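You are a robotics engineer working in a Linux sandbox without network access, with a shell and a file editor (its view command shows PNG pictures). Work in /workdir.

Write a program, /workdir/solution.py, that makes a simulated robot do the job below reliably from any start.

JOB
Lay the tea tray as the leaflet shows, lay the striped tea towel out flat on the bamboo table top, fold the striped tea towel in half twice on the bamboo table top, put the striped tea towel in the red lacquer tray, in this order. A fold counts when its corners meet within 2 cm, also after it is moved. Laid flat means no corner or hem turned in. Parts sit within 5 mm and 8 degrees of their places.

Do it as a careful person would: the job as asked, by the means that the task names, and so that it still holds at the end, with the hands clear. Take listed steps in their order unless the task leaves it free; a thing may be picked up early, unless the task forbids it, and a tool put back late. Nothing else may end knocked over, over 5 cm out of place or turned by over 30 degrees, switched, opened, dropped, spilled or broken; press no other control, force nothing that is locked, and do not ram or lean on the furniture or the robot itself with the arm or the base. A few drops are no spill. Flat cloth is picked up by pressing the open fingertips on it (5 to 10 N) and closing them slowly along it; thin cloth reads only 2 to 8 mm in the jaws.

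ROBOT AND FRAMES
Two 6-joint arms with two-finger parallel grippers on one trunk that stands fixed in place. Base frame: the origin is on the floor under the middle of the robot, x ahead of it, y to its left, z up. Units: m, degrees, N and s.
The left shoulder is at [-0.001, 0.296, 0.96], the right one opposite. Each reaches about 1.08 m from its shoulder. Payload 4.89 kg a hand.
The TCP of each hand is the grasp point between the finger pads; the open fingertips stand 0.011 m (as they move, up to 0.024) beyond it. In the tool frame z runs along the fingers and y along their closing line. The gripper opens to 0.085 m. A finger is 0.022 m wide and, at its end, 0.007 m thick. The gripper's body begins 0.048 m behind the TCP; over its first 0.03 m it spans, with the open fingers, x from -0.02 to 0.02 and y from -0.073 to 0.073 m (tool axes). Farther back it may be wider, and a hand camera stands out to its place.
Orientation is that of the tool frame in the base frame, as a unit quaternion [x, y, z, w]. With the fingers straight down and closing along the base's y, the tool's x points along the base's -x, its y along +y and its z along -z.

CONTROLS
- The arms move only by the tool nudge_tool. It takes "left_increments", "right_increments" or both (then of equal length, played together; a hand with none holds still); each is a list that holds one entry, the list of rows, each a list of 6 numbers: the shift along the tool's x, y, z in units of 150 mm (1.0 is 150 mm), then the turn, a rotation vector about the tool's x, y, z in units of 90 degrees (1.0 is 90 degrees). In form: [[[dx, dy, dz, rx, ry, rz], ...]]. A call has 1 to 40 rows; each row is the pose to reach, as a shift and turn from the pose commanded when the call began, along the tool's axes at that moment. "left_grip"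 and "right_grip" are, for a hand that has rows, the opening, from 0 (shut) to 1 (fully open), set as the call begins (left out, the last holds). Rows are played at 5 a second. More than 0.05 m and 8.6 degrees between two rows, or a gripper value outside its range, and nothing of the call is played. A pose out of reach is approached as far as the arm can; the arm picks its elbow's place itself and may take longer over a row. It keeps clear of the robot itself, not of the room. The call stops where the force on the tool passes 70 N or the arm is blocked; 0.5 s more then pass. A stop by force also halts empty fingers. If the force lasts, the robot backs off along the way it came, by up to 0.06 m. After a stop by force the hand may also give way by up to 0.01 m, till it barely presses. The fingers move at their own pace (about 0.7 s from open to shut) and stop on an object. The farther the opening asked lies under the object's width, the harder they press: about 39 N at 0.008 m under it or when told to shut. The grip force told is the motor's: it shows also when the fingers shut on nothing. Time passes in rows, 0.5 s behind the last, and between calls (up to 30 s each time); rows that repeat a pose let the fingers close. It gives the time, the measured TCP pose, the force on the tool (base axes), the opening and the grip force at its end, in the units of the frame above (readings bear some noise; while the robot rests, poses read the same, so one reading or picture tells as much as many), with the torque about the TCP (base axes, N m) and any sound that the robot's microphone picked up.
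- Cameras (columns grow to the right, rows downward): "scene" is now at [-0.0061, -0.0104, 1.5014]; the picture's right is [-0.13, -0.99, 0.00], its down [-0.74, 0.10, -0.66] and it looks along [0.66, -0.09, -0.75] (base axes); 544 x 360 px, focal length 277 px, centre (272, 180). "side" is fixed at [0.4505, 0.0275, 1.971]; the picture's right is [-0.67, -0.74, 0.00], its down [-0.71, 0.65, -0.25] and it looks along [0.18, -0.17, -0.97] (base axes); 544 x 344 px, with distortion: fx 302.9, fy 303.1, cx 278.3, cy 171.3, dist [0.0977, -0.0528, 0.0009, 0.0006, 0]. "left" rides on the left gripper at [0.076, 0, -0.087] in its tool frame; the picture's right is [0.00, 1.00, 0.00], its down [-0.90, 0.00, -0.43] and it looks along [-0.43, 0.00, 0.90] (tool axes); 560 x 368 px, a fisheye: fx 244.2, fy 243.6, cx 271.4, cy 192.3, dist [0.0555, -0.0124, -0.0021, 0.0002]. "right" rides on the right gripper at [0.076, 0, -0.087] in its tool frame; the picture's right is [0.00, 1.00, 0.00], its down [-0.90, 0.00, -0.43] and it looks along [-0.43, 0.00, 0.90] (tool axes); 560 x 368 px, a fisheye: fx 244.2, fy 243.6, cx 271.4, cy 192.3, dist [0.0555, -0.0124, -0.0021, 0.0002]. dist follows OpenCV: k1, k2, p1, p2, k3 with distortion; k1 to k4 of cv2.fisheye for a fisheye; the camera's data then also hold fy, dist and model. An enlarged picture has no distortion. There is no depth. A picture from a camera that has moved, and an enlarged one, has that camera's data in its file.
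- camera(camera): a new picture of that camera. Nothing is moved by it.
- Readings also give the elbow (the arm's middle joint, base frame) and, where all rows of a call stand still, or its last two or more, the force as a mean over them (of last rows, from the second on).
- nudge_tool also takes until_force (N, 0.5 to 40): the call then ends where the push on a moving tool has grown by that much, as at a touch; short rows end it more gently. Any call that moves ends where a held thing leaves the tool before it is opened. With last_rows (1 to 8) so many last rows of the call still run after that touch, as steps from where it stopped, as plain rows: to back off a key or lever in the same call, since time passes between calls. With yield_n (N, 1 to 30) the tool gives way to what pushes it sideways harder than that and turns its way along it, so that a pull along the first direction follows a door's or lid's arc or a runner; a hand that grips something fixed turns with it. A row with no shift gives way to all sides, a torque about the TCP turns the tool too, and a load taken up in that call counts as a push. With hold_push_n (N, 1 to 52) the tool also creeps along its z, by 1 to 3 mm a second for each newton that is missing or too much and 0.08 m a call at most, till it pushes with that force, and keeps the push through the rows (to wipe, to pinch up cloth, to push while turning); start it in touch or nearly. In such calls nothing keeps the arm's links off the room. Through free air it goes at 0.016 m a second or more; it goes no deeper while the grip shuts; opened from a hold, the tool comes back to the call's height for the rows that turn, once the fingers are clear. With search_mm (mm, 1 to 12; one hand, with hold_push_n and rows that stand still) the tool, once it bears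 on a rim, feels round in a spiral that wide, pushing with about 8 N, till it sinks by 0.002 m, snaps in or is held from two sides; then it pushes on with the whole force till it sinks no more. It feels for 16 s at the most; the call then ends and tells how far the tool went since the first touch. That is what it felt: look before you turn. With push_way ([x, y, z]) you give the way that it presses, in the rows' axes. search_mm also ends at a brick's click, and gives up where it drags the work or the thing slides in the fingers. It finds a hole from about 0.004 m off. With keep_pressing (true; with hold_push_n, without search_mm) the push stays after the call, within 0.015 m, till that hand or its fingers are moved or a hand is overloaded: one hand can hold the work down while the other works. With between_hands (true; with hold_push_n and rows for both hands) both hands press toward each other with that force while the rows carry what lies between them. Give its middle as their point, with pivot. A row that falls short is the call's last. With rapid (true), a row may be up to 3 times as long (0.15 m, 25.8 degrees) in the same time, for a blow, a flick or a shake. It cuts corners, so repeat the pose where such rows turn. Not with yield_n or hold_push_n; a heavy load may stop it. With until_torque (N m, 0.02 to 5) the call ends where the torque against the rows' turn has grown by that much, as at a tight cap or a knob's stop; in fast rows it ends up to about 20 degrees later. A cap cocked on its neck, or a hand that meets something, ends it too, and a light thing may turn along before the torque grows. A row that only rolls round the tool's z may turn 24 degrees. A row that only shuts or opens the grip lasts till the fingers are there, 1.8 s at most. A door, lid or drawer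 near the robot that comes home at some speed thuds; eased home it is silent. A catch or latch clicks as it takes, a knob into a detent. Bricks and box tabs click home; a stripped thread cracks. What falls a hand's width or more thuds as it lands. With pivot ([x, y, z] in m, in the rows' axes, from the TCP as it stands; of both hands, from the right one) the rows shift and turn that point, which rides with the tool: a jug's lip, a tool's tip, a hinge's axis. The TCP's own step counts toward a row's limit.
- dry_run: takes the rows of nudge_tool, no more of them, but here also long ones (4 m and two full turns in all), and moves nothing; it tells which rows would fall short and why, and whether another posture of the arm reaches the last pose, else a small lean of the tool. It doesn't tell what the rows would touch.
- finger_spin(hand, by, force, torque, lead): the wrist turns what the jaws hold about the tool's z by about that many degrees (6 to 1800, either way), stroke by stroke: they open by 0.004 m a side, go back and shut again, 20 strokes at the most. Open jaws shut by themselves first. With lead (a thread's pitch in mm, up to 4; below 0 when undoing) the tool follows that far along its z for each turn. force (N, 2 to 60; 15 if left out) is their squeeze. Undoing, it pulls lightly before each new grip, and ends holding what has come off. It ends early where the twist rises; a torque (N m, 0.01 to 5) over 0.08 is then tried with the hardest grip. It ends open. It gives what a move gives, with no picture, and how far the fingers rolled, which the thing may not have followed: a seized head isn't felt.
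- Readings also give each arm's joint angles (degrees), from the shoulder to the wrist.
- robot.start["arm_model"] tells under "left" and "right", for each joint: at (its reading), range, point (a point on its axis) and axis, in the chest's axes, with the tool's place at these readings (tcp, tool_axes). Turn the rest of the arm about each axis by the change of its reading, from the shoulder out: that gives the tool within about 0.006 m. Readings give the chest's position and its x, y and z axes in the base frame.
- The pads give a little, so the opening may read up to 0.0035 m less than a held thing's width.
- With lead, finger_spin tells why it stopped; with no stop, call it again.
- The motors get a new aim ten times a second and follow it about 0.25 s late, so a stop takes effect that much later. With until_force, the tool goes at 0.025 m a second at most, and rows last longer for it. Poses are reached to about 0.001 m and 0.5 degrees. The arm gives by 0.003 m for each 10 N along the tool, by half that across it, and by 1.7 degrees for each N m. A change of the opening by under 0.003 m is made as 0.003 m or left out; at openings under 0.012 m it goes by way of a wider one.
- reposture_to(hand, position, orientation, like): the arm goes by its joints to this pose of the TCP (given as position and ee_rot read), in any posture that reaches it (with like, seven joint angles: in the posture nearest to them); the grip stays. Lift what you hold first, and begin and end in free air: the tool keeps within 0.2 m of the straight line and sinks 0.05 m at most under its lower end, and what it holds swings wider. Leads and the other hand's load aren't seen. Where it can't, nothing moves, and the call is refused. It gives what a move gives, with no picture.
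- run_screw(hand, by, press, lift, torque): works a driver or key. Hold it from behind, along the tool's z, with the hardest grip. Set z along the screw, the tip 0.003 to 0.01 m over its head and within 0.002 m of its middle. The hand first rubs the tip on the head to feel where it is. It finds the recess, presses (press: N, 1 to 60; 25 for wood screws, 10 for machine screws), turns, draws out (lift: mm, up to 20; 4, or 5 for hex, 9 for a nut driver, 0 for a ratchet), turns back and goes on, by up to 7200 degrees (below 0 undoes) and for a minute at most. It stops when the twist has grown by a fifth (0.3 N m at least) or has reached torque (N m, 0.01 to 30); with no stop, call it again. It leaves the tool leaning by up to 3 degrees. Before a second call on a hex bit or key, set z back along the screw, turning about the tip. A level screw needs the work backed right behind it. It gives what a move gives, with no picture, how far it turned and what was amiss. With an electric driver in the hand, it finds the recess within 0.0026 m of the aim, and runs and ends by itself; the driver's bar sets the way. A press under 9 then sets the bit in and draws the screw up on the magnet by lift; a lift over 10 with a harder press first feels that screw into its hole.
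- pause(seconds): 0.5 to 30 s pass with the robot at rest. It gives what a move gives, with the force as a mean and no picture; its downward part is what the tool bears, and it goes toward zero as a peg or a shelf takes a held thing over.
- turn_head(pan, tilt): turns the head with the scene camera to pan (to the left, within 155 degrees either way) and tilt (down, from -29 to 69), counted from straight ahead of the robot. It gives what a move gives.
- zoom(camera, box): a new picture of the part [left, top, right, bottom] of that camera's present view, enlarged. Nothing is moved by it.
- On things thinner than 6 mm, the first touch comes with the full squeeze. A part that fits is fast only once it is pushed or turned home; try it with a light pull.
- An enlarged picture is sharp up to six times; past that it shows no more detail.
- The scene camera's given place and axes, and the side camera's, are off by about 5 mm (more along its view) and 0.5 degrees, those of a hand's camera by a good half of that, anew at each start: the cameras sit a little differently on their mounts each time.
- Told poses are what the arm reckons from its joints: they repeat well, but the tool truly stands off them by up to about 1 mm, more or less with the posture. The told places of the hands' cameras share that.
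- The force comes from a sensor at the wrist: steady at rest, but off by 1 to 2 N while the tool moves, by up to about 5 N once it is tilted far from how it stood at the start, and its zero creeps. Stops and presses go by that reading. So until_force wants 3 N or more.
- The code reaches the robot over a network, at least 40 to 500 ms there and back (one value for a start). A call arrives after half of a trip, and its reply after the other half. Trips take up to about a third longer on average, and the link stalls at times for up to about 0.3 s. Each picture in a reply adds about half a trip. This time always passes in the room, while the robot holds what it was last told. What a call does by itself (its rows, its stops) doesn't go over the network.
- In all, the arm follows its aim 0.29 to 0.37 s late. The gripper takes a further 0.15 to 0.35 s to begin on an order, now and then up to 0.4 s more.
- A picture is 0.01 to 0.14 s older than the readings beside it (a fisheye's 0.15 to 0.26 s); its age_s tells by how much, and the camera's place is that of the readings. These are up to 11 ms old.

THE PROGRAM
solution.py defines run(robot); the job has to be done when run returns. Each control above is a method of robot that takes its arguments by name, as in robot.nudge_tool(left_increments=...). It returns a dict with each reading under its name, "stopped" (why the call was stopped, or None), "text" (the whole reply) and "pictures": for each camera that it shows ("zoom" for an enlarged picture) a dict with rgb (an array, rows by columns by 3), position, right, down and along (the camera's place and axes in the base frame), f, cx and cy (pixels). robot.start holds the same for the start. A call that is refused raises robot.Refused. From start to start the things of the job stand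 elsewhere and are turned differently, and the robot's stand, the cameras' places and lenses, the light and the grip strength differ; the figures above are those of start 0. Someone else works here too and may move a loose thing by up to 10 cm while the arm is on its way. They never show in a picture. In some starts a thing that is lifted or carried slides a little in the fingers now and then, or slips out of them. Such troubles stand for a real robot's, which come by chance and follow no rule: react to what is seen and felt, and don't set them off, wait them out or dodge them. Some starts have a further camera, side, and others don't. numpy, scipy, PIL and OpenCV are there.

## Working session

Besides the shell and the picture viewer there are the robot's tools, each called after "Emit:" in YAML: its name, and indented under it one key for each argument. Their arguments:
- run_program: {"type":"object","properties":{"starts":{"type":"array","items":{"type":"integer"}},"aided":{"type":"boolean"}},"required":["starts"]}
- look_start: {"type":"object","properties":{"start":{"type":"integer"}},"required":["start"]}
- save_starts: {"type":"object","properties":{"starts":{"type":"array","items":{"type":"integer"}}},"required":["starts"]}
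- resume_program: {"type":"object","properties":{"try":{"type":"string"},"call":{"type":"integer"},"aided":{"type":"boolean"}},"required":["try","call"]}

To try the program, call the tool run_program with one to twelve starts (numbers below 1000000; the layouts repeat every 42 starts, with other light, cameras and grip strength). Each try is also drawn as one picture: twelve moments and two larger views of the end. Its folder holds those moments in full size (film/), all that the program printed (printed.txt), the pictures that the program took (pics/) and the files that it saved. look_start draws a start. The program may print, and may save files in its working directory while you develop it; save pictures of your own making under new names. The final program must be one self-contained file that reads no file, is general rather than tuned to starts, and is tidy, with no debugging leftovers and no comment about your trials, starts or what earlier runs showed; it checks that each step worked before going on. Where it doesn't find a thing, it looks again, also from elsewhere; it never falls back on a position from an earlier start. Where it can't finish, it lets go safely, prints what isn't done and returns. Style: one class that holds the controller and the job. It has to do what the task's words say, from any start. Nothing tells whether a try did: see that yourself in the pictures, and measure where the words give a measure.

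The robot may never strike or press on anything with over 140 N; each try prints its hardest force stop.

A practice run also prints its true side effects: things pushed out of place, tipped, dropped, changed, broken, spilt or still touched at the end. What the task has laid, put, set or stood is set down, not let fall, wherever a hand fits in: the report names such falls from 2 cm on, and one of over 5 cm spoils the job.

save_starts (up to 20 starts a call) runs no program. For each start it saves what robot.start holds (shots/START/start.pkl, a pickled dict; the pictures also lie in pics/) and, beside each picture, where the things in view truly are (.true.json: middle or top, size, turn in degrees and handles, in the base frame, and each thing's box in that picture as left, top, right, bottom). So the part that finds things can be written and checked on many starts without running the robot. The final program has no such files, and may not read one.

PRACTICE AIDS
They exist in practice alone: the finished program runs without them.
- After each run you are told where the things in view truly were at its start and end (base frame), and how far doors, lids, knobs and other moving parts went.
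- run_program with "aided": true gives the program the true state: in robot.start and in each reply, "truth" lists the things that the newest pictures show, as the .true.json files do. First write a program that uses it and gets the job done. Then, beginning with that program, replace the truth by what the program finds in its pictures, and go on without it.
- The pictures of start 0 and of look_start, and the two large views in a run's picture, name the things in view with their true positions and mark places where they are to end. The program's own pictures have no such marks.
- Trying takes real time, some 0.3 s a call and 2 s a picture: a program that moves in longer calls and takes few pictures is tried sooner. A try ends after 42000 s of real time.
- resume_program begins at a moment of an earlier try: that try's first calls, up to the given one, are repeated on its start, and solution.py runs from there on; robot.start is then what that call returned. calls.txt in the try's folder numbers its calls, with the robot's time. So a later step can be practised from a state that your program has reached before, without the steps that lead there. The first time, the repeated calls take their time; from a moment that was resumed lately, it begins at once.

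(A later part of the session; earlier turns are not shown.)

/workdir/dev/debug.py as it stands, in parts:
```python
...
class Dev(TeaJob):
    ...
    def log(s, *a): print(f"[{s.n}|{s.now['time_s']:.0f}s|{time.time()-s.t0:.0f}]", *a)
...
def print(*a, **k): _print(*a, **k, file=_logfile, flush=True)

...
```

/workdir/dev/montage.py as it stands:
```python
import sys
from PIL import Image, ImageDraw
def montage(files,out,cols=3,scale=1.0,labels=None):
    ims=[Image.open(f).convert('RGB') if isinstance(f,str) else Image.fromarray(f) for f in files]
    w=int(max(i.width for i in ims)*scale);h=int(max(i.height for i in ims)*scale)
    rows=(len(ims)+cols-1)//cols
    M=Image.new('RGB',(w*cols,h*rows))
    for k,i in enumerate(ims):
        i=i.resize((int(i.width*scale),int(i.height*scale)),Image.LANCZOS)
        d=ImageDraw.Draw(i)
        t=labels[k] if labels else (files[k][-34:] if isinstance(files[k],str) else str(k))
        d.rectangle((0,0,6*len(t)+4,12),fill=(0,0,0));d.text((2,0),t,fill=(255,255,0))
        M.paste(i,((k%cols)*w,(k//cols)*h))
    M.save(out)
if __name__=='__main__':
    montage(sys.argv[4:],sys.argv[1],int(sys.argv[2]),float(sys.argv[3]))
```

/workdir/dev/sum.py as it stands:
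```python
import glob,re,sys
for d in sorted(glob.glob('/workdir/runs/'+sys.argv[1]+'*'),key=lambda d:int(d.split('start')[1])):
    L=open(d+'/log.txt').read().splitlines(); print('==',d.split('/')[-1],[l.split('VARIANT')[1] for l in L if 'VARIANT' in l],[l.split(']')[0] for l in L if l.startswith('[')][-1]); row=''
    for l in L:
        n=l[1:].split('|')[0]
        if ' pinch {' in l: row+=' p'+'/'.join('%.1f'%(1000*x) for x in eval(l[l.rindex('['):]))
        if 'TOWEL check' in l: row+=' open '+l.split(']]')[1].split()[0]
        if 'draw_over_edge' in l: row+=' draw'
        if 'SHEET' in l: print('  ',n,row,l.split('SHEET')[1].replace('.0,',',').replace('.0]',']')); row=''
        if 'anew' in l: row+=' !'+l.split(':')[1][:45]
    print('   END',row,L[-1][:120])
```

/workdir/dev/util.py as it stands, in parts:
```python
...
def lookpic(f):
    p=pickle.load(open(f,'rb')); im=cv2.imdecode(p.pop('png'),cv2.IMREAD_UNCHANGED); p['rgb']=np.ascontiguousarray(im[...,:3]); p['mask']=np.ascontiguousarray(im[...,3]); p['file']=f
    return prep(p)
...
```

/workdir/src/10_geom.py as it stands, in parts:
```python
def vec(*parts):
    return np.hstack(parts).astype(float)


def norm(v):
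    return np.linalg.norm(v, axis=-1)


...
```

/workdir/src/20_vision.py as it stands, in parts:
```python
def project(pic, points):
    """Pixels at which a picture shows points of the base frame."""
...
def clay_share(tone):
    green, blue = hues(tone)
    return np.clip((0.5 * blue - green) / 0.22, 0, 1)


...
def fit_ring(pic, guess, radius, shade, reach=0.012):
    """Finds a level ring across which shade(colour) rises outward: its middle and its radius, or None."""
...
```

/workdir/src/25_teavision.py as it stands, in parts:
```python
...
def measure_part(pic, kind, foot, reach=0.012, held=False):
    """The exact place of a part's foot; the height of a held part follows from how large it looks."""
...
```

View /workdir/view/m.jpg

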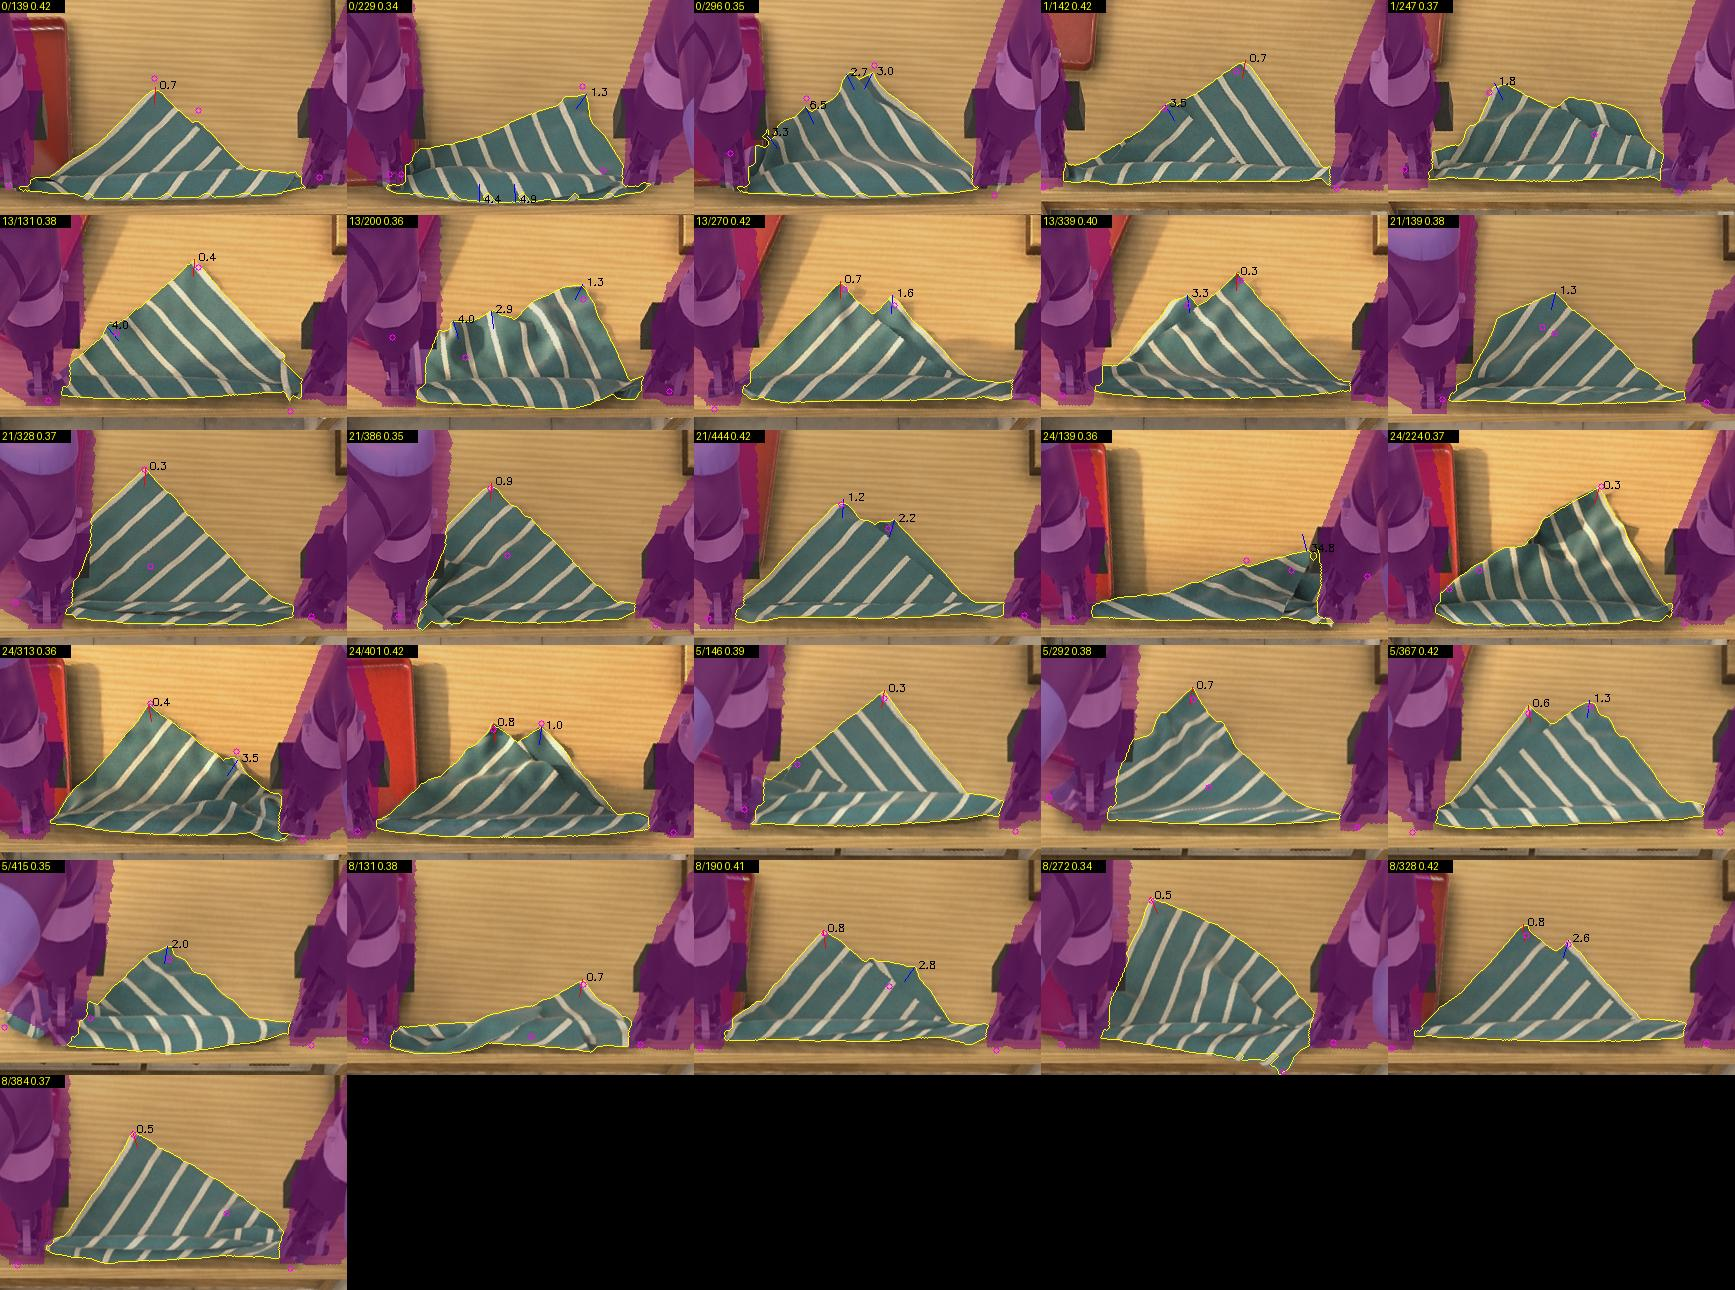

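```bash
cd /workdir && python3 dev/sum.py 012; cat dev/t10.py; cat dev/t12.py; ls shots/0 shots/0/pics; python3 -c "
import json
for t in json.load(open('/workdir/shots/0/pics/000_scene.true.json'))['things']: print(t)"
```

```text
== 012_start0 [" {'press': True, 'fold': np.float64(0.06), 'hands': ['left'], 'carry': np.float64(0.08)}"] [392|1008s|6603
   104  open 0.23  False ([112, 215, 144, 186], 0.0155) area 0.225
   162  p2.5 p2.5 p3.6 p2.2 draw open 0.85  False ([350, 248, 312, 295], 0.0406) area 0.858
   175  p0.0/2.9 ! the towel is not in the fingers. open 0.2  False ([166, 137, 216, 141], 0.0176) area 0.201
   194  p6.5 ! the towel shows no corner. open 0.21  False ([78, 219, 134, 222], 0.039) area 0.216
   242  p3.6 p6.8 p2.2 ! the towel's third corner was not found. open 0.19  False ([129, 160, 156, 129], 0.0178) area 0.196
   261  p4.7 ! the towel shows no corner. open 0.19  False ([116, 188, 157, 165], 0.0288) area 0.204
   319  p4.7 p3.2 p8.3 p2.9 draw open 0.89  False ([326, 288, 336, 290], 0.0192) area 0.912
   336  p1.1/2.9 draw open 0.85  False ([332, 298, 298, 290], 0.0204) area 0.880
   376  p4.7 p3.6 p7.2 ! the towel is not in the fingers. open 0.18  False ([202, 125, 136, 129], 0.0312) area 0.187
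   END  p7.6 ! the towel shows no corner. 
== 012_start1 [" {'press': True, 'fold': np.float64(0.042), 'hands': ('left', 'right'), 'carry': np.float64(0.06)}"] [344|744s|4970
   107  open 0.24  False ([93, 234, 182, 155], 0.0273) area 0.238
   155  p4.8 p2.9 p4.1 ! the towel's third corner was not found. open 0.16  False ([146, 145, 93, 150], 0.0157) area 0.163
   174  p6.0 ! the towel shows no corner. open 0.15  False ([116, 127, 201, 102], 0.0287) area 0.156
   193  p4.3 ! the towel shows no corner. open 0.13  False ([119, 140, 145, 99], 0.0329) area 0.138
   212  p5.3 ! the towel shows no corner. open 0.2  False ([201, 123, 228, 79], 0.0243) area 0.200
   260  p6.5 p2.9 p2.4 ! the towel's third corner was not found. open 0.19  False ([120, 131, 164, 183], 0.0268) area 0.200
   298  p2.9 p3.1 p6.0 ! the towel is not in the fingers. open 0.21  False ([161, 215, 153, 98], 0.0287) area 0.209
   317  p4.1 ! the towel shows no corner. open 0.17  False ([180, 122, 169, 125], 0.0352) area 0.178
   336  p4.8 ! the towel shows no corner. open 0.18  False ([158, 135, 191, 113], 0.0349) area 0.182
   END  ! the towel's corner is no longer there. 
== 012_start5 [" {'press': True, 'fold': np.float64(0.042), 'hands': ['left'], 'carry': np.float64(0.06)}"] [425|935s|6139
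   111  open 0.24  False ([73, 166, 228, 203], 0.0326) area 0.226
   169  p3.6 p5.2 p1.6 p4.0 draw open 0.87  False ([351, 265, 353, 256], 0.0073) area 0.876
   182  p0.0/3.2 ! the towel is not in the fingers. open 0.18  False ([183, 145, 104, 169], 0.0336) area 0.187
   201  p6.8 ! the towel shows no corner. open 0.18  False ([117, 148, 161, 135], 0.0235) area 0.179
   220  p3.6 ! the towel shows no corner. open 0.2  False ([172, 166, 166, 113], 0.0347) area 0.201
   257  p2.0 p2.4 p0.0 ! the towel is not in the fingers. open 0.23  False ([219, 138, 114, 214], 0.0617) area 0.232
   315  p2.0 p4.0 p2.8 p2.4 draw open 0.83  False ([358, 302, 254, 289], 0.0092) area 0.845
   332  p5.2/2.8 draw open 0.71  False ([346, 275, 258, 232], 0.017) area 0.725
   380  p4.0 p3.6 p2.8 ! the towel's third corner was not found. open 0.24  False ([195, 123, 147, 255], 0.0333) area 0.247
   END  p4.0 p4.0 p5.6 ! the towel's third corner was not found. 
== 012_start8 [" {'press': False, 'fold': np.float64(0.042), 'hands': ['left'], 'carry': np.float64(0.08)}"] [413|871s|5391
   96  open 0.22  False ([185, 183, 175, 102], 0.0177) area 0.225
   144  p4.0 p2.0 p3.6 ! the towel's third corner was not found. open 0.22  False ([187, 140, 239, 105], 0.0255) area 0.233
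   155  ! the towel's corner is no longer there. open 0.22  False ([192, 149, 228, 85], 0.0332) area 0.224
   211  p4.0 p2.7 p3.2 p1.6 draw open 0.89  False ([347, 255, 355, 291], 0.0161) area 0.921
   226  p3.2/2.4 draw open 0.88  False ([337, 257, 347, 319], 0.0272) area 0.929
   237  ! the towel's corner is no longer there. open 0.88  False ([337, 259, 341, 306], 0.0283) area 0.905
   293  p2.7 p4.4 p3.6 p2.4 draw open 0.9  False ([343, 255, 364, 309], 0.0222) area 0.950
   349  p3.2 p3.6 p3.6 p2.4 draw open 0.87  False ([347, 252, 334, 299], 0.017) area 0.899
   405  p3.6 p2.4 p4.4 p2.4 draw open 0.88  False ([336, 255, 353, 306], 0.0207) area 0.917
   END  ! the towel's corner is no longer there. 
== 012_start13 [" {'press': False, 'fold': np.float64(0.06), 'hands': ('left', 'right'), 'carry': np.float64(0.06)}"] [372|784s|4839
   96  open 0.22  False ([112, 218, 161, 158], 0.0214) area 0.220
   152  p4.8 p5.9 p4.4 p3.5 draw open 0.95  False ([359, 288, 333, 299], 0.0209) area 0.965
   165  p3.5/0.0 ! the towel is not in the fingers. open 0.18  False ([239, 136, 161, 93], 0.0219) area 0.189
   213  p4.4 p3.3 p7.3 ! the towel's third corner was not found. open 0.19  False ([208, 153, 154, 100], 0.0306) area 0.197
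   224  ! the towel's corner is no longer there. open 0.19  False ([210, 145, 146, 115], 0.0313) area 0.197
   235  ! the towel's corner is no longer there. open 0.19  False ([208, 145, 148, 114], 0.0315) area 0.197
   291  p4.4 p2.9 p2.4 p3.3 draw open 0.83  False ([350, 239, 349, 268], 0.0165) area 0.850
   304  p4.0/0.0 ! the towel is not in the fingers. open 0.19  False ([77, 175, 195, 168], 0.0372) area 0.189
   360  p5.9 p11.7 p4.4 p2.4 draw open 0.82  False ([331, 246, 349, 268], 0.0159) area 0.837
   END  p4.8/2.9 draw 
== 012_start17 [" {'press': False, 'fold': np.float64(0.06), 'hands': ['left'], 'carry': np.float64(0.06)}"] [119|262s|518
   END  
== 012_start21 [" {'press': True, 'fold': np.float64(0.06), 'hands': ('left', 'right'), 'carry': np.float64(0.06)}"] [464|1046s|7225
   104  open 0.23  False ([113, 239, 144, 158], 0.0193) area 0.229
   162  p2.8 p3.1 p2.8 p5.6 draw open 0.73  False ([274, 280, 269, 291], 0.0105) area 0.741
   179  p4.3/2.8 draw open 0.74  False ([273, 285, 283, 288], 0.0102) area 0.762
   198  p2.8 ! the towel shows no corner. open 0.27  False ([91, 205, 270, 168], 0.0406) area 0.272
   236  p3.7 p4.7 p4.7 ! the towel is not in the fingers. open 0.2  False ([227, 167, 95, 145], 0.0416) area 0.208
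   274  p2.5 p1.9 p4.7 ! the towel is not in the fingers. open 0.16  False ([184, 130, 101, 146], 0.0185) area 0.172
   293  p7.7 ! the towel shows no corner. open 0.15  False ([161, 39, 185, 198], 0.0337) area 0.157
   351  p2.8 p2.8 p3.1 p2.8 draw open 0.72  False ([349, 294, 233, 256], 0.0174) area 0.736
   409  p2.8 p3.1 p2.5 p1.9 draw open 0.63  False ([335, 267, 222, 226], 0.0258) area 0.634
   END  p3.1 p3.1 p2.8 p3.7 draw 
== 012_start24 [" {'press': True, 'fold': np.float64(0.042), 'hands': ('left', 'right'), 'carry': np.float64(0.06)}"] [411|963s|6213
   104  open 0.24  False ([99, 223, 201, 166], 0.0222) area 0.253
   152  p2.3 p2.9 p3.2 ! the towel's third corner was not found. open 0.23  False ([228, 118, 152, 197], 0.0242) area 0.241
   189  p4.3 p3.6 p0.0 ! the towel is not in the fingers. open 0.23  False ([261, 190, 126, 160], 0.0479) area 0.234
   247  p4.0 p4.0 p3.2 p3.6 draw open 0.92  False ([333, 290, 354, 291], 0.0127) area 0.945
   264  p4.3/10.8 draw open 0.94  False ([333, 288, 359, 295], 0.0138) area 0.959
   278  p2.0/2.9 ! the towel is not in the fingers. open 0.24  False ([221, 178, 127, 159], 0.017) area 0.244
   336  p2.9 p5.9 p4.0 p2.3 draw open 0.88  False ([364, 266, 345, 260], 0.0135) area 0.889
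   351  p3.2/4.0 draw open 0.82  False ([331, 261, 327, 272], 0.0212) area 0.832
   366  p5.6/2.3 draw open 0.82  False ([322, 269, 333, 263], 0.0343) area 0.838
   END  p3.6 p2.9 p3.2 ! the towel's third corner was not found. 
exec(open('/workdir/dev/util.py').read())
import time
ims=[];lab=[]
for pat in ('006_start10','007_start2','007_start5','007_start27','009_start2','010_start2'):
    L=[p for p in looks(pat) if p['position'][2]>1.05]
    for p in L[-1:]:
        T=p['truth'].get('striped tea towel'); 
        if not T: print(pat,'no truth'); continue
        T=T[0]; t0=time.time()
        F=p['truth']['tea tray'][0]['centre'][0]+.05-.345
        v=towel_view(p,T['centre'],.24,F); sh=fit_sheet(v)
        ims.append(drawview(p,v,sh[0] if sh else (),T['own_corners'])); lab.append(pat)
        print(pat,p['rgb'].shape,sh and sh[1],find_red_tray(p,(F+.2,.15)),p['truth']['red lacquer tray'][0]['centre'],p['truth']['red lacquer tray'][0]['yaw'],time.time()-t0)
montage(ims,'view/m.jpg',3,1.5,lab)
exec(open('/workdir/dev/util.py').read())
ims=[];lab=[]
for f in sorted(glob.glob(f'/workdir/runs/012*/look*.pkl')):
    p=pickle.load(open(f,'rb'))
    if p['tag']!='take_short_edge' or p['hand']!='scene': continue
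    T=p['truth']['striped tea towel'][0]
    p=lookpic(f); tb=p['truth']['bamboo table top'][0]['top']; F=tb[0]-.345
    v=towel_view(p,(F+.13,tb[1]+.04),(.16,.26),F); ims.append(drawview(p,v,(),T['own_corners'])); lab.append(f.split('start')[1][:-4].replace('look','')+' %.2f'%(p['now']['left_position'][1]-p['now']['right_position'][1]))
montage(ims,'view/m.jpg',5,1,lab)
shots/0:
pics
start.pkl

shots/0/pics:
000_left.json
000_left.png
000_left.true.json
000_right.json
000_right.png
000_right.true.json
000_scene.json
000_scene.png
000_scene.true.json
000_side.json
000_side.png
000_side.true.json
{'name': 'clay teapot', 'centre': [0.616, -0.486, 0.767], 'size': [0.12, 0.066, 0.055], 'yaw': -85.0, 'tilt': 0, 'foot_top_z': [0.74, 0.795], 'box': [366, 166, 396, 186]}
{'name': 'teapot lid', 'centre': [0.533, -0.4, 0.754], 'size': [0.049, 0.049, 0.028], 'yaw': -167.0, 'tilt': 0, 'foot_top_z': [0.74, 0.768], 'box': [356, 194, 371, 206]}
{'name': 'small tea cup', 'centre': [0.576, -0.161, 0.756], 'size': [0.05, 0.049, 0.033], 'yaw': -163.0, 'tilt': 0, 'foot_top_z': [0.74, 0.773], 'box': [286, 188, 301, 202]}
{'name': 'small tea cup', 'centre': [0.538, -0.291, 0.756], 'size': [0.05, 0.049, 0.033], 'yaw': 76.0, 'tilt': 0, 'foot_top_z': [0.74, 0.773], 'box': [326, 192, 341, 207]}
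{'name': 'small tea cup', 'centre': [0.773, -0.27, 0.756], 'size': [0.05, 0.049, 0.033], 'yaw': 49.0, 'tilt': 0, 'foot_top_z': [0.74, 0.773], 'box': [305, 147, 318, 160]}
{'name': 'striped tea towel', 'centre': [0.71, -0.042, 0.76], 'corners': [[0.622, -0.089, 0.766], [0.681, -0.174, 0.741], [0.8, 0.019, 0.741], [0.704, 0.074, 0.747]], 'top_z': 0.798, 'own_corners': [[0.745, 0.074, 0.741], [0.672, -0.015, 0.742], [0.694, -0.168, 0.741], [0.753, 0.017, 0.758]], 'lies_open': 0.23, 'box': [224, 156, 291, 189]}
{'name': 'bamboo table top', 'top': [0.834, -0.12, 0.74], 'size': [0.93, 0.69], 'yaw': -90.0}
{'name': 'towel tray', 'top': [0.635, 0.181, 0.744], 'size': [0.207, 0.237], 'yaw': -89.0}
{'name': 'red lacquer tray', 'centre': [0.635, 0.181, 0.749], 'size': [0.215, 0.245, 0.018], 'yaw': -89.0, 'tilt': 0, 'foot_top_z': [0.74, 0.758], 'box': [158, 166, 226, 230]}
```

```bash
cd /workdir && head -42 runs/012_start21/log.txt | cut -c1-260; echo; head -30 runs/012_start17/log.txt | cut -c1-260; cat runs/012_start17/calls.txt | head -40 | cut -c1-200; ls runs/012_start21 | grep -v look; which gcc cc g++ clang
```

```text
[0|0s|0] VARIANT {'press': True, 'fold': np.float64(0.06), 'hands': ('left', 'right'), 'carry': np.float64(0.06)}
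    measure_part ['pic', 'teapot', [0.5068, -0.583, 0.74], 0.02] -> [0.5059, -0.5833, 0.74]
[15|24s|41] locate ['teapot', 0] -> [[0.5059, -0.5833, 0.74], 94.5, 'arr(401, 561)']
    measure_part ['pic', 'teapot', [0.5059, -0.5833, 0.74], 0.008] -> [0.506, -0.5828, 0.74]
[20|37s|62] take_part ['teapot', [0.5059, -0.5833, 0.74], [0.5058, -0.582, 0.7736, 94.5, 1.5692, -19.9383], 'arr(401, 561)'] -> True
    measure_part ['pic', 'teapot', [0.6352, -0.5925, 0.7756]] -> [0.6356, -0.5885, 0.7725]
[24|45s|84] set_part_down ['teapot', [-0.0, 0.0013, 0.0336], [0.6348, -0.5926, 0.758]] -> True
    measure_part ['pic', 'teapot', [0.6348, -0.5926, 0.758], 0.008] -> [0.6348, -0.5895, 0.758]
[27|49s|92] sits ['teapot', [0.6348, -0.5926, 0.758]] -> True
    measure_part ['pic', 'lid', [0.3868, -0.627, 0.74], 0.02] -> [0.3888, -0.6282, 0.74]
[31|56s|104] locate ['lid', 0] -> [[0.3888, -0.6282, 0.74], None, 'arr(401, 561)']
    measure_part ['pic', 'lid', [0.3888, -0.6282, 0.74], 0.008] -> [0.3891, -0.6267, 0.74]
[36|69s|125] take_part ['lid', [0.3888, -0.6282, 0.74], [0.3973, -0.6232, 0.7821, 30.0, -25.9808, -15.0], 'arr(401, 561)'] -> True
[40|77s|146] set_part_down ['lid', [0.0086, 0.0049, 0.0421], [0.6348, -0.5895, 0.806]] -> True
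    measure_part ['pic', 'lid', [0.6348, -0.5895, 0.806], 0.008] -> [0.6349, -0.5905, 0.806]
[43|80s|154] sits ['lid', [0.6348, -0.5895, 0.806]] -> True
    measure_part ['pic', 'cup', [0.3928, -0.541, 0.74], 0.02] -> [0.3955, -0.54, 0.74]
[47|86s|166] locate ['cup', 0] -> [[0.3955, -0.54, 0.74], None, 'arr(401, 561)']
    measure_part ['pic', 'cup', [0.3955, -0.54, 0.74], 0.008] -> None
[49|92s|179] take_part ['cup', [0.3955, -0.54, 0.74], [0.3958, -0.5398, 0.7757, 30.0, -4.3301, -2.5], 'arr(401, 561)'] -> False
    measure_part ['pic', 'cup', [0.4008, -0.601, 0.74], 0.02] -> [0.403, -0.6004, 0.74]
[55|101s|197] locate ['cup', 0] -> [[0.403, -0.6004, 0.74], None, 'arr(401, 561)']
    measure_part ['pic', 'cup', [0.403, -0.6004, 0.74], 0.008] -> [0.4034, -0.5999, 0.74]
[60|112s|217] take_part ['cup', [0.403, -0.6004, 0.74], [0.4033, -0.6003, 0.7757, 30.0, -4.3301, -2.5], 'arr(401, 561)'] -> True
    measure_part ['pic', 'cup', [0.6608, -0.4876, 0.7761]] -> [0.6596, -0.4874, 0.7777]
[64|121s|235] set_part_down ['cup', [0.0003, 0.0002, 0.0357], [0.6606, -0.4866, 0.758]] -> True
    measure_part ['pic', 'cup', [0.6606, -0.4866, 0.758], 0.008] -> [0.6612, -0.4867, 0.758]
[67|125s|242] sits ['cup', [0.6606, -0.4866, 0.758]] -> True
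    measure_part ['pic', 'cup', [0.4168, -0.427, 0.74], 0.02] -> [0.4189, -0.4249, 0.74]
[71|130s|252] locate ['cup', 0] -> [[0.4189, -0.4249, 0.74], None, 'arr(401, 561)']
    measure_part ['pic', 'cup', [0.4189, -0.4249, 0.74], 0.008] -> [0.4191, -0.4249, 0.74]
[76|143s|275] take_part ['cup', [0.4189, -0.4249, 0.74], [0.4186, -0.4248, 0.7757, -15.0, 4.8296, -1.2941], 'arr(401, 561)'] -> True
    measure_part ['pic', 'cup', [0.6009, -0.5178, 0.776]] -> [0.5992, -0.5167, 0.7772]
[80|152s|292] set_part_down ['cup', [-0.0003, 0.0001, 0.0357], [0.6011, -0.5182, 0.758]] -> True
    measure_part ['pic', 'cup', [0.6011, -0.5182, 0.758], 0.008] -> [0.6024, -0.5188, 0.758]
[83|156s|300] sits ['cup', [0.6011, -0.5182, 0.758]] -> True
    measure_part ['pic', 'cup', [0.5228, -0.303, 0.74], 0.02] -> [0.5207, -0.3014, 0.74]
[87|161s|311] locate ['cup', 0] -> [[0.5207, -0.3014, 0.74], None, 'arr(401, 561)']
    measure_part ['pic', 'cup', [0.5207, -0.3014, 0.74], 0.008] -> [0.5211, -0.3012, 0.74]
[92|173s|331] take_part ['cup', [0.5207, -0.3014, 0.74], [0.5207, -0.301, 0.7757, 90.0, -0.0, -5.0], 'arr(401, 561)'] -> True
    measure_part ['pic', 'cup', [0.6012, -0.456, 0.7765]] -> [0.6017, -0.456, 0.7772]
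[96|181s|354] set_part_down ['cup', [-0.0002, 0.0003, 0.0357], [0.601, -0.4557, 0.758]] -> True

[0|0s|0] VARIANT {'press': False, 'fold': np.float64(0.06), 'hands': ['left'], 'carry': np.float64(0.06)}
    measure_part ['pic', 'teapot', [0.6809, -0.553, 0.74], 0.02] -> [0.6803, -0.5559, 0.74]
[17|32s|53] locate ['teapot', 0] -> [[0.6803, -0.5559, 0.74], 79.5, 'arr(401, 561)']
    measure_part ['pic', 'teapot', [0.6803, -0.5559, 0.74], 0.008] -> [0.6802, -0.555, 0.74]
[22|46s|74] take_part ['teapot', [0.6803, -0.5559, 0.74], [0.6806, -0.5542, 0.7739, 79.5, -4.5559, -24.5814], 'arr(401, 561)'] -> True
[23|49s|81] STOP stopped in row 7 (right hand): the held thing left the tool; the commanded pose is now the measured one
[23|49s|81] SHORT right [0.8348, -0.5419, 0.8099, 90.0105, 0.0046, -25.0] [0.7846, -0.544, 0.8113, 87.6753, -1.4101, -25.2132] time_s: 49.2 | left_position: [0.5001, 0.2501, 1.0496] | left_ee_rot: [0.0, 1.0, -0.001, -0.001] | left_force: [-0.6, 0.5, 0.0] | lef
    measure_part ['pic', 'teapot', [0.7816, -0.5497, 0.758], 0.02] -> [0.7827, -0.5532, 0.758]
[29|61s|102] locate ['teapot', 0] -> [[0.7827, -0.5532, 0.758], 61.5, 'arr(401, 561)']
    measure_part ['pic', 'teapot', [0.7827, -0.5532, 0.758], 0.008] -> None
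[31|67s|111] take_part ['teapot', [0.7827, -0.5532, 0.758], [0.7836, -0.5516, 0.7919, 61.5, -11.929, -21.9704], 'arr(401, 561)'] -> False
    measure_part ['pic', 'teapot', [0.7816, -0.5497, 0.758], 0.02] -> [0.7828, -0.5533, 0.758]
[37|78s|128] locate ['teapot', 0] -> [[0.7828, -0.5533, 0.758], 61.5, 'arr(401, 561)']
    measure_part ['pic', 'teapot', [0.7828, -0.5533, 0.758], 0.008] -> [0.7866, -0.5599, 0.758]
[42|92s|156] take_part ['teapot', [0.7828, -0.5533, 0.758], [0.7837, -0.5517, 0.7919, 61.5, -11.929, -21.9704], 'arr(401, 561)'] -> True
    measure_part ['pic', 'teapot', [0.8349, -0.5436, 0.7768]] -> [0.8357, -0.5369, 0.7655]
[46|100s|179] set_part_down ['teapot', [-0.0, 0.0018, 0.0339], [0.8348, -0.5437, 0.758]] -> True
    measure_part ['pic', 'teapot', [0.8348, -0.5437, 0.758], 0.008] -> None
[49|104s|187] sits ['teapot', [0.8348, -0.5437, 0.758]] -> False
    measure_part ['pic', 'teapot', [0.8199, -0.5498, 0.758], 0.02] -> [0.8225, -0.5526, 0.758]
[53|112s|201] locate ['teapot', 0] -> [[0.8225, -0.5526, 0.758], 75.0, 'arr(401, 561)']
    measure_part ['pic', 'teapot', [0.8225, -0.5526, 0.758], 0.008] -> None
[55|118s|211] take_part ['teapot', [0.8225, -0.5526, 0.758], [0.823, -0.5509, 0.7919, 75.0, -6.4705, -24.1481], 'arr(401, 561)'] -> False
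    measure_part ['pic', 'teapot', [0.8199, -0.5497, 0.758], 0.02] -> [0.8225, -0.5525, 0.758]
[61|130s|230] locate ['teapot', 0] -> [[0.8225, -0.5525, 0.758], 75.0, 'arr(401, 561)']
    measure_part ['pic', 'teapot', [0.8225, -0.5525, 0.758], 0.008] -> [0.8265, -0.5593, 0.758]
[66|145s|253] take_part ['teapot', [0.8225, -0.5525, 0.758], [0.823, -0.5508, 0.7919, 75.0, -6.4705, -24.1481], 'arr(401, 561)'] -> True
    measure_part ['pic', 'teapot', [0.8338, -0.5441, 0.7764]] -> None
[69|150s|268] SHORT right [0.8348, -0.5419, 0.8009, 89.917, -0.018, -24.8291] [0.8345, -0.542, 0.8068, 90.083, 0.1814, -24.9872] time_s: 150.0 | left_position: [0.4996, 0.2499, 1.0498] | left_ee_rot: [0.0, 1.0, -0.001, -0.001] | left_force: [-0.2, -0.2, 0.0] |
[70|153s|274] set_part_down ['teapot', [-0.0, 0.0018, 0.0339], [0.8348, -0.5437, 0.758]] -> True
1 2.7 s nudge_tool
2 4.3 s nudge_tool
3 4.7 s camera
4 7.2 s nudge_tool
5 7.6 s camera
6 10.6 s nudge_tool
7 11.0 s camera
8 15.3 s nudge_tool
9 15.7 s zoom
10 19.6 s nudge_tool
11 20.0 s zoom
12 23.9 s nudge_tool
13 24.4 s zoom
14 28.3 s nudge_tool
15 28.7 s camera
16 31.7 s nudge_tool
17 32.0 s zoom
18 38.3 s nudge_tool
19 38.8 s zoom
20 40.3 s nudge_tool
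21 43.6 s nudge_tool
22 46.0 s nudge_tool
23 49.2 s nudge_tool
24 50.9 s nudge_tool
25 53.4 s nudge_tool
26 57.7 s nudge_tool
27 58.1 s camera
28 61.2 s nudge_tool
29 61.6 s zoom
30 67.0 s nudge_tool
31 67.4 s zoom
32 68.9 s nudge_tool
33 71.4 s nudge_tool
34 75.0 s nudge_tool
35 75.3 s camera
36 78.4 s nudge_tool
37 78.8 s zoom
38 84.1 s nudge_tool
39 84.5 s zoom
40 86.2 s nudge_tool
calls.txt
film
film.png
log.txt
pics
printed.txt
solution.py
state099.pkl
state104.pkl
state162.pkl
state179.pkl
state198.pkl
state236.pkl
state274.pkl
state293.pkl
state351.pkl
state409.pklwhich: no gcc in (/usr/local/sbin:/usr/local/bin:/usr/sbin:/usr/bin:/sbin:/bin)
which: no cc in (/usr/local/sbin:/usr/local/bin:/usr/sbin:/usr/bin:/sbin:/bin)
which: no g++ in (/usr/local/sbin:/usr/local/bin:/usr/sbin:/usr/bin:/sbin:/bin)
which: no clang in (/usr/local/sbin:/usr/local/bin:/usr/sbin:/usr/bin:/sbin:/bin)
```

```bash
cd /workdir && cat > dev/t13.py <<'E'
exec(open('/workdir/dev/util.py').read())
# what was moved by "someone": print jumps of truth between looks
for d in sorted(glob.glob('/workdir/runs/'+sys.argv[1]+'*')):
    last={}
    for f in sorted(glob.glob(d+'/look*.pkl')):
        p=pickle.load(open(f,'rb'))
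        for n in sys.argv[2].split(','):
            for k,T in p['truth'].items():
                if n in k and len(T)==1 and 'centre' in T[0]:
                    c=vec(T[0]['centre'],T[0].get('yaw',0)/1000,T[0].get('tilt',0)/1000)
                    if k in last and norm(c-last[k])>float(sys.argv[3]): print(d.split('/')[-1],f[-7:-4],p['tag'],k,last[k],c)
                    last[k]=c
E
python3 dev/t13.py 01 "tea tray,red lacquer,leaflet" .003; python3 dev/t13.py 012_start21 "teapot" .001
```

```text
012_start17 027 locate tea tray [ 0.834 -0.485  0.751 -0.09   0.   ] [ 0.879 -0.48   0.751 -0.077  0.   ]
012_start17 044 set_part_down tea tray [ 0.879 -0.48   0.751 -0.077  0.   ] [ 0.91  -0.464  0.751 -0.075  0.   ]
012_start17 044 set_part_down leaflet [ 1.08  -0.338  0.873 -0.095  0.   ] [ 1.101 -0.332  0.873 -0.091  0.   ]
012_start17 073 sits tea tray [ 0.91  -0.464  0.751 -0.075  0.   ] [ 0.914 -0.463  0.751 -0.075  0.   ]
012_start17 073 sits leaflet [ 1.101 -0.332  0.873 -0.091  0.   ] [ 1.105 -0.331  0.873 -0.09   0.   ]
012_start17 089 sits tea tray [ 0.914 -0.463  0.751 -0.075  0.   ] [ 0.917 -0.464  0.751 -0.074  0.   ]
012_start21 022 set_part_down clay teapot [ 0.506 -0.584  0.767 -0.085  0.   ] [ 0.635 -0.592  0.804 -0.09   0.002]
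012_start21 027 sits clay teapot [ 0.635 -0.592  0.804 -0.09   0.002] [ 0.634 -0.595  0.788 -0.09   0.006]
012_start21 038 set_part_down teapot lid [ 0.388 -0.628  0.754 -0.165  0.   ] [ 0.633 -0.591  0.838 -0.166  0.   ]
012_start21 043 sits teapot lid [ 0.633 -0.591  0.838 -0.166  0.   ] [ 0.634 -0.591  0.822 -0.165  0.006]
```

```bash
cd /workdir && cat > dev/t14.py <<'E'
exec(open('/workdir/dev/util.py').read())
import re
NAME={'teapot':'clay teapot','lid':'teapot lid','cup':'small tea cup'}
for d in sorted(glob.glob('/workdir/runs/012*')):
    for l in open(d+'/log.txt'):
        m=re.match(r"\[(\d+)\|.*set_part_down (\[.*\]) ->",l)
        if not m: continue
        kind,reach,goal=eval(m[2]); n=int(m[1])-2
        if kind!=sys.argv[1]: continue
        p=lookpic(f'{d}/look{n:03d}.pkl'); exp=np.array(p['now']['right_position'])-reach
        T=min(p['truth'][NAME[kind]],key=lambda t:norm(t['centre']-exp)); tr=vec(T['centre'][:2],T['foot_top_z'][0])
        a=measure_part(p,kind,exp); b=measure_part(p,kind,exp,held=True)
        f=lambda v:None if v is None else np.round((v-tr)*1000,1)
        print(d[-7:],n,'exp',f(exp),'flat',f(a),'scaled',f(b),'tilt',T['tilt'],'view',np.round((p['position']-exp)*1000),p['now']['right_gripper_width'],p['now']['right_gripper_force'])
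E
python3 dev/t14.py teapot; python3 dev/t14.py lid; python3 dev/t14.py cup | head -12
cat > dev/t15.py <<'E'
exec(open('/workdir/dev/util.py').read())
import re
ims=[];lab=[]
for d in sorted(glob.glob('/workdir/runs/012*')):
    for l in open(d+'/log.txt'):
        m=re.match(r"\[(\d+)\|.*(set_part_down|sits) \['lid'",l)
        if m:
            n=int(m[1])-2*(m[2]!='sits'); p=lookpic(f'{d}/look{n:03d}.pkl'); ims.append(cv2.resize(p['rgb'],(220,220),interpolation=cv2.INTER_AREA)); lab.append(d[-7:]+m[2])
montage(ims,'view/m.jpg',7,1,lab)
E
python3 dev/t15.py
```

```text
_start0 22 exp [-0.4  0.5  1.1] flat [ 0.3 -0.2  1.1] scaled [ 0.2  0.7 -1.9] tilt 1 view [  2. -31. 152.] 0.0659 39.1
_start1 22 exp [1.  1.9 0.5] flat [0.6 2.  0.5] scaled [ 0.7  2.1 -1. ] tilt 1 view [ -2.  -6. 152.] 0.0677 35.9
start13 22 exp [0.  1.3 0.3] flat [-0.   1.1  0.3] scaled [-0.   2.2 -2.3] tilt 0 view [  0. -39. 146.] 0.066 21.9
start17 44 exp [-0.1 -0.6 27.8] flat [ 1.   2.  27.8] scaled [ 0.7  6.1 16. ] tilt 10 view [  4. -30. 148.] 0.066 25.6
start17 68 exp [-0.2 -1.1 18.4] flat None scaled None tilt 0 view [  3. -30. 147.] 0.066 24.9
start17 84 exp [ 1.  -1.4 26.2] flat [-3.7 -5.  26.2] scaled [-4.6 -0.6 15.6] tilt 9 view [  3. -41. 144.] 0.0636 24.3
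start21 22 exp [ 0.2 -0.5  1.6] flat [0.7 2.1 1.6] scaled [ 0.5  3.5 -1.5] tilt 2 view [  3. -37. 141.] 0.066 44.5
start24 22 exp [-0.1  1.9  1. ] flat [0.5 2.7 1. ] scaled [ 0.5  3.8 -1.4] tilt 1 view [  1. -38. 142.] 0.0661 26.6
_start5 22 exp [ 0.2 -0.1  0.2] flat [-0.1 -3.4  0.2] scaled [-0.1 -1.8  1.8] tilt 0 view [  0.  66. 123.] 0.066 39.5
_start5 37 exp [0.3 0.6 0.5] flat [-1.2 -0.2  0.5] scaled [-1.1  1.7 -3.6] tilt 0 view [ -2. -40. 140.] 0.066 40.3
_start8 22 exp [0.  2.6 0.8] flat [1.3 1.3 0.8] scaled [ 1.3  3.  -2.3] tilt 1 view [  2. -48. 142.] 0.066 39.3
_start0 38 exp [-0.2  0.   0.8] flat [-1.9 -5.4  0.8] scaled [-2.6 -6.8 13. ] tilt 1 view [-10. -23. 160.] 0.0144 38.5
_start1 38 exp [-0.1  2.8  0.4] flat [ 0.1 -1.1  0.4] scaled [ 0.3 -2.5 12.6] tilt 1 view [  3. -21. 157.] 0.0144 34.8
start13 38 exp [1.6 0.9 0.3] flat None scaled None tilt 1 view [ -6.  -7. 160.] 0.0143 21.8
start21 38 exp [ 1.7  0.9 -0.5] flat None scaled None tilt 0 view [ -8.  -8. 155.] 0.0143 40.4
start24 38 exp [-0.4  2.4 -0.1] flat [ 0.8 -4.8 -0.1] scaled [ 0.7 -6.6  9.7] tilt 0 view [  1. -34. 151.] 0.0144 26.7
_start5 53 exp [ 0.1 -0.5  0.8] flat [-3.9 -3.1  0.8] scaled [-5.  -4.1 11. ] tilt 1 view [-19. -17. 151.] 0.0144 38.1
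_start8 38 exp [-0.4  2.  -0.2] flat None scaled None tilt 1 view [  2.   3. 160.] 0.0144 39.9
_start0 54 exp [ 0.4  0.5 -0.1] flat [ 0.8 -0.4 -0.1] scaled [ 0.  -0.9  1.3] tilt 1 view [-60. -37. 136.] 0.0493 37.1
_start0 70 exp [ 1.3 -0.1  0.4] flat None scaled None tilt 1 view [-98.  25. 106.] 0.0497 38.0
_start0 94 exp [ 1.  -2.2 -0.1] flat [ 1.3 -1.5 -0.1] scaled [ 1.  -0.9  0.8] tilt 0 view [-36.  59. 136.] 0.0482 35.2
_start1 54 exp [0.9 0.3 0.1] flat [0.8 1.3 0.1] scaled [0.1 0.9 1.3] tilt 0 view [-58. -34. 132.] 0.0492 32.9
_start1 81 exp [-1.   0.5  0.8] flat [-0.5  1.3  0.8] scaled [-1.3  1.4  1.5] tilt 1 view [-88.  23. 112.] 0.0492 34.0
_start1 97 exp [ 0.2 -0.1 -0.4] flat [ 0.8 -0.2 -0.4] scaled [0.4 0.4 0.7] tilt 0 view [-35.  58. 133.] 0.0492 33.8
start13 54 exp [ 1.9  0.6 -0.1] flat [ 2.4  1.1 -0.1] scaled [1.5 0.6 1.5] tilt 1 view [-57. -33. 134.] 0.0488 20.1
start13 70 exp [ 2.1 -1.2  0.9] flat [ 2.3 -0.7  0.9] scaled [ 0.6 -0.3  2.5] tilt 1 view [-87.  22. 115.] 0.0493 20.9
start13 86 exp [ 2.  -1.8 -0.1] flat None scaled None tilt 0 view [-46.  46. 135.] 0.0484 20.3
start21 62 exp [0.8 0.4 0.1] flat [0.6 1.2 0.1] scaled [-0.4  0.6  1.7] tilt 0 view [-56. -35. 129.] 0.0496 45.1
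start21 78 exp [-0.1  0.2  1. ] flat [-0.6  1.1  1. ] scaled [-1.8  1.3  2.2] tilt 0 view [-81.  19. 116.] 0.0493 43.7
start21 94 exp [0.2 0.  0.5] flat [0.5 0.4 0.5] scaled [ 0.8 -0.   1.2] tilt 0 view [ 36. -54. 129.] 0.0487 39.5
```

View /workdir/view/m.jpg

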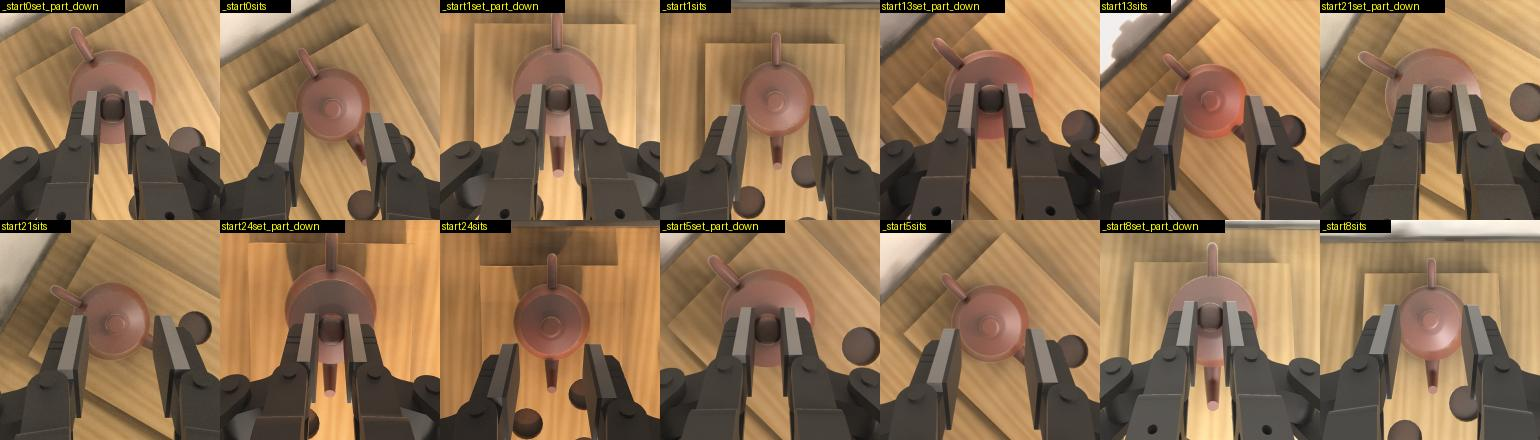

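```bash
cd /workdir && cat > dev/t16.py <<'E'
exec(open('/workdir/dev/util.py').read())
for d in sorted(glob.glob('/workdir/runs/012*')):
    if d.endswith('17'): continue
    for f in sorted(glob.glob(d+'/look0[0-5]*.pkl')):
        p=pickle.load(open(f,'rb'))
        if p['tag'] not in('locate','take_part','set_part_down','sits') or p.get('model')=='fisheye': continue
        T=p['truth']['clay teapot'][0]; L=p['truth']['teapot lid'][0]; tr=vec(T['centre'][:2],T['foot_top_z'][0])
        if norm((p['position']-tr)[:2])>.12 or norm(project(p,tr+.03*Z)-(p['cx'],p['cy']))>150: continue
        p=lookpic(f); on=norm(np.array(L['centre'][:2])-tr[:2])<.01
        a=measure_part(p,'teapot',tr); b=fit_ring(p,tr+.038*Z,.033,lambda t:-clay_share(t))
        g=lambda v:None if v is None else np.round((v-tr)[:2]*1000,1)
        print(d[-4:],f[-7:-4],p['tag'][:6],'LID' if on else '','mouth',g(a),'body',g(b and b[0]),b and round(b[1]*1000,1),'t',T['tilt'],'view',np.round((p['position']-tr)*1000))
E
python3 dev/t16.py
```

```text
art0 015 locate  mouth [1.  0.7] body [-0.4  1.8] 33.2 t 0 view [-59.  43. 265.]
art0 017 take_p  mouth [0.2 0.5] body [0.1 0.9] 33.5 t 0 view [  5. -30. 208.]
art0 022 set_pa  mouth [0.3 0.1] body None None t 1 view [  2. -31. 154.]
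art0 027 sits  mouth [0.8 0. ] body [0.7 0.1] 33.5 t 0 view [  2. -28. 233.]
art0 038 set_pa LID mouth None body [ 1.1 -0.2] 33.4 t 0 view [-10. -22. 227.]
art0 043 sits LID mouth None body [1.1 0.4] 33.4 t 0 view [ -9. -20. 289.]
art1 015 locate  mouth [0.  1.8] body None None t 0 view [-57.  68. 262.]
art1 017 take_p  mouth [0.3 2.2] body [0.3 2.3] 33.4 t 0 view [ -3.  -4. 207.]
art1 022 set_pa  mouth [0.6 2. ] body None None t 1 view [ -1.  -4. 152.]
art1 027 sits  mouth [0.3 2.1] body [0.2 2.2] 33.3 t 0 view [ -1.  -1. 232.]
art1 038 set_pa LID mouth None body [-0.5  2. ] 33.5 t 0 view [  3. -19. 222.]
art1 043 sits LID mouth None body [-0.4  1.9] 33.3 t 0 view [  3. -16. 285.]
rt13 015 locate  mouth [ 2.5 -0.4] body None None t 0 view [-57.  32. 261.]
rt13 017 take_p  mouth [1.1 1.3] body [1.2 0.8] 33.8 t 0 view [  0. -39. 201.]
rt13 022 set_pa  mouth [-0.   1.2] body None None t 0 view [  0. -37. 146.]
rt13 027 sits  mouth [0.4 0.9] body [0.5 1.1] 33.7 t 0 view [ -0. -35. 226.]
rt13 038 set_pa LID mouth None body [1.6 1. ] 33.6 t 0 view [ -6.  -5. 226.]
rt13 043 sits LID mouth None body [1.9 0.5] 33.5 t 0 view [ -5.  -3. 288.]
rt21 015 locate  mouth [-0.1  0.7] body [-1.6  1.4] 32.9 t 0 view [-61.  15. 244.]
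rt21 017 take_p  mouth [0.  1.1] body [-0.   1.5] 33.6 t 0 view [  6. -37. 196.]
rt21 022 set_pa  mouth [0.6 2.9] body None None t 2 view [  4. -38. 142.]
rt21 027 sits  mouth [0.7 6.5] body None None t 6 view [  4. -37. 228.]
rt21 038 set_pa LID mouth None body [1.1 2. ] 34.4 t 6 view [ -7.  -4. 224.]
rt21 043 sits LID mouth None body [1.3 2.3] 34.2 t 6 view [ -7.  -0. 292.]
rt24 015 locate  mouth [1.1 1.3] body None None t 0 view [-56.  37. 259.]
rt24 017 take_p  mouth [0.5 1.9] body [0.6 2.2] 33.8 t 0 view [ -0. -38. 198.]
rt24 022 set_pa  mouth [0.5 3.2] body None None t 1 view [  1. -37. 143.]
rt24 027 sits  mouth [1.1 1.5] body [1.2 1.6] 33.7 t 0 view [  1. -34. 223.]
rt24 038 set_pa LID mouth None body [0.9 1.2] 33.4 t 0 view [  0. -33. 218.]
rt24 043 sits LID mouth None body [1.3 1.5] 33.6 t 0 view [  1. -29. 279.]
art5 015 locate  mouth [-0.2 -2.1] body [-2.3 -1.7] 32.7 t 0 view [-57.   7. 252.]
art5 017 take_p  mouth [ 0.2 -0.5] body None None t 0 view [-34. -61. 179.]
art5 022 set_pa  mouth [-0.1 -3.6] body None None t 0 view [  1.  66. 124.]
art5 030 locate  mouth [-0.3 -0.9] body [-1.2 -0.9] 33.5 t 0 view [-58.  -4. 247.]
art5 032 take_p  mouth [-1.2 -0.4] body [-1.1 -1.1] 33.6 t 0 view [ -2. -41. 194.]
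art5 037 set_pa  mouth [-1.1 -0. ] body None None t 0 view [ -2. -40. 140.]
art5 042 sits  mouth [-1.2 -1. ] body [-1.2 -0.9] 33.7 t 0 view [ -2. -37. 220.]
art5 053 set_pa LID mouth None body [-1.  -0.7] 33.5 t 0 view [-20. -18. 217.]
art5 058 sits LID mouth None body [-0.9 -1. ] 33.4 t 0 view [-19. -14. 280.]
art8 015 locate  mouth [ 1.8 -0.4] body [ 1. -0.] 33.6 t 0 view [-54.  11. 258.]
art8 017 take_p  mouth [1.8 1.1] body [1.5 0.1] 33.5 t 0 view [ -7. -48. 197.]
art8 022 set_pa  mouth [1.3 1.8] body None None t 1 view [  2. -46. 143.]
art8 027 sits  mouth [1.2 0.9] body [1.  0.4] 33.6 t 0 view [  1. -44. 222.]
art8 038 set_pa LID mouth None body None None t 0 view [  4.   4. 225.]
art8 043 sits LID mouth None body [0.7 1. ] 33.3 t 0 view [  3.   7. 288.]
```

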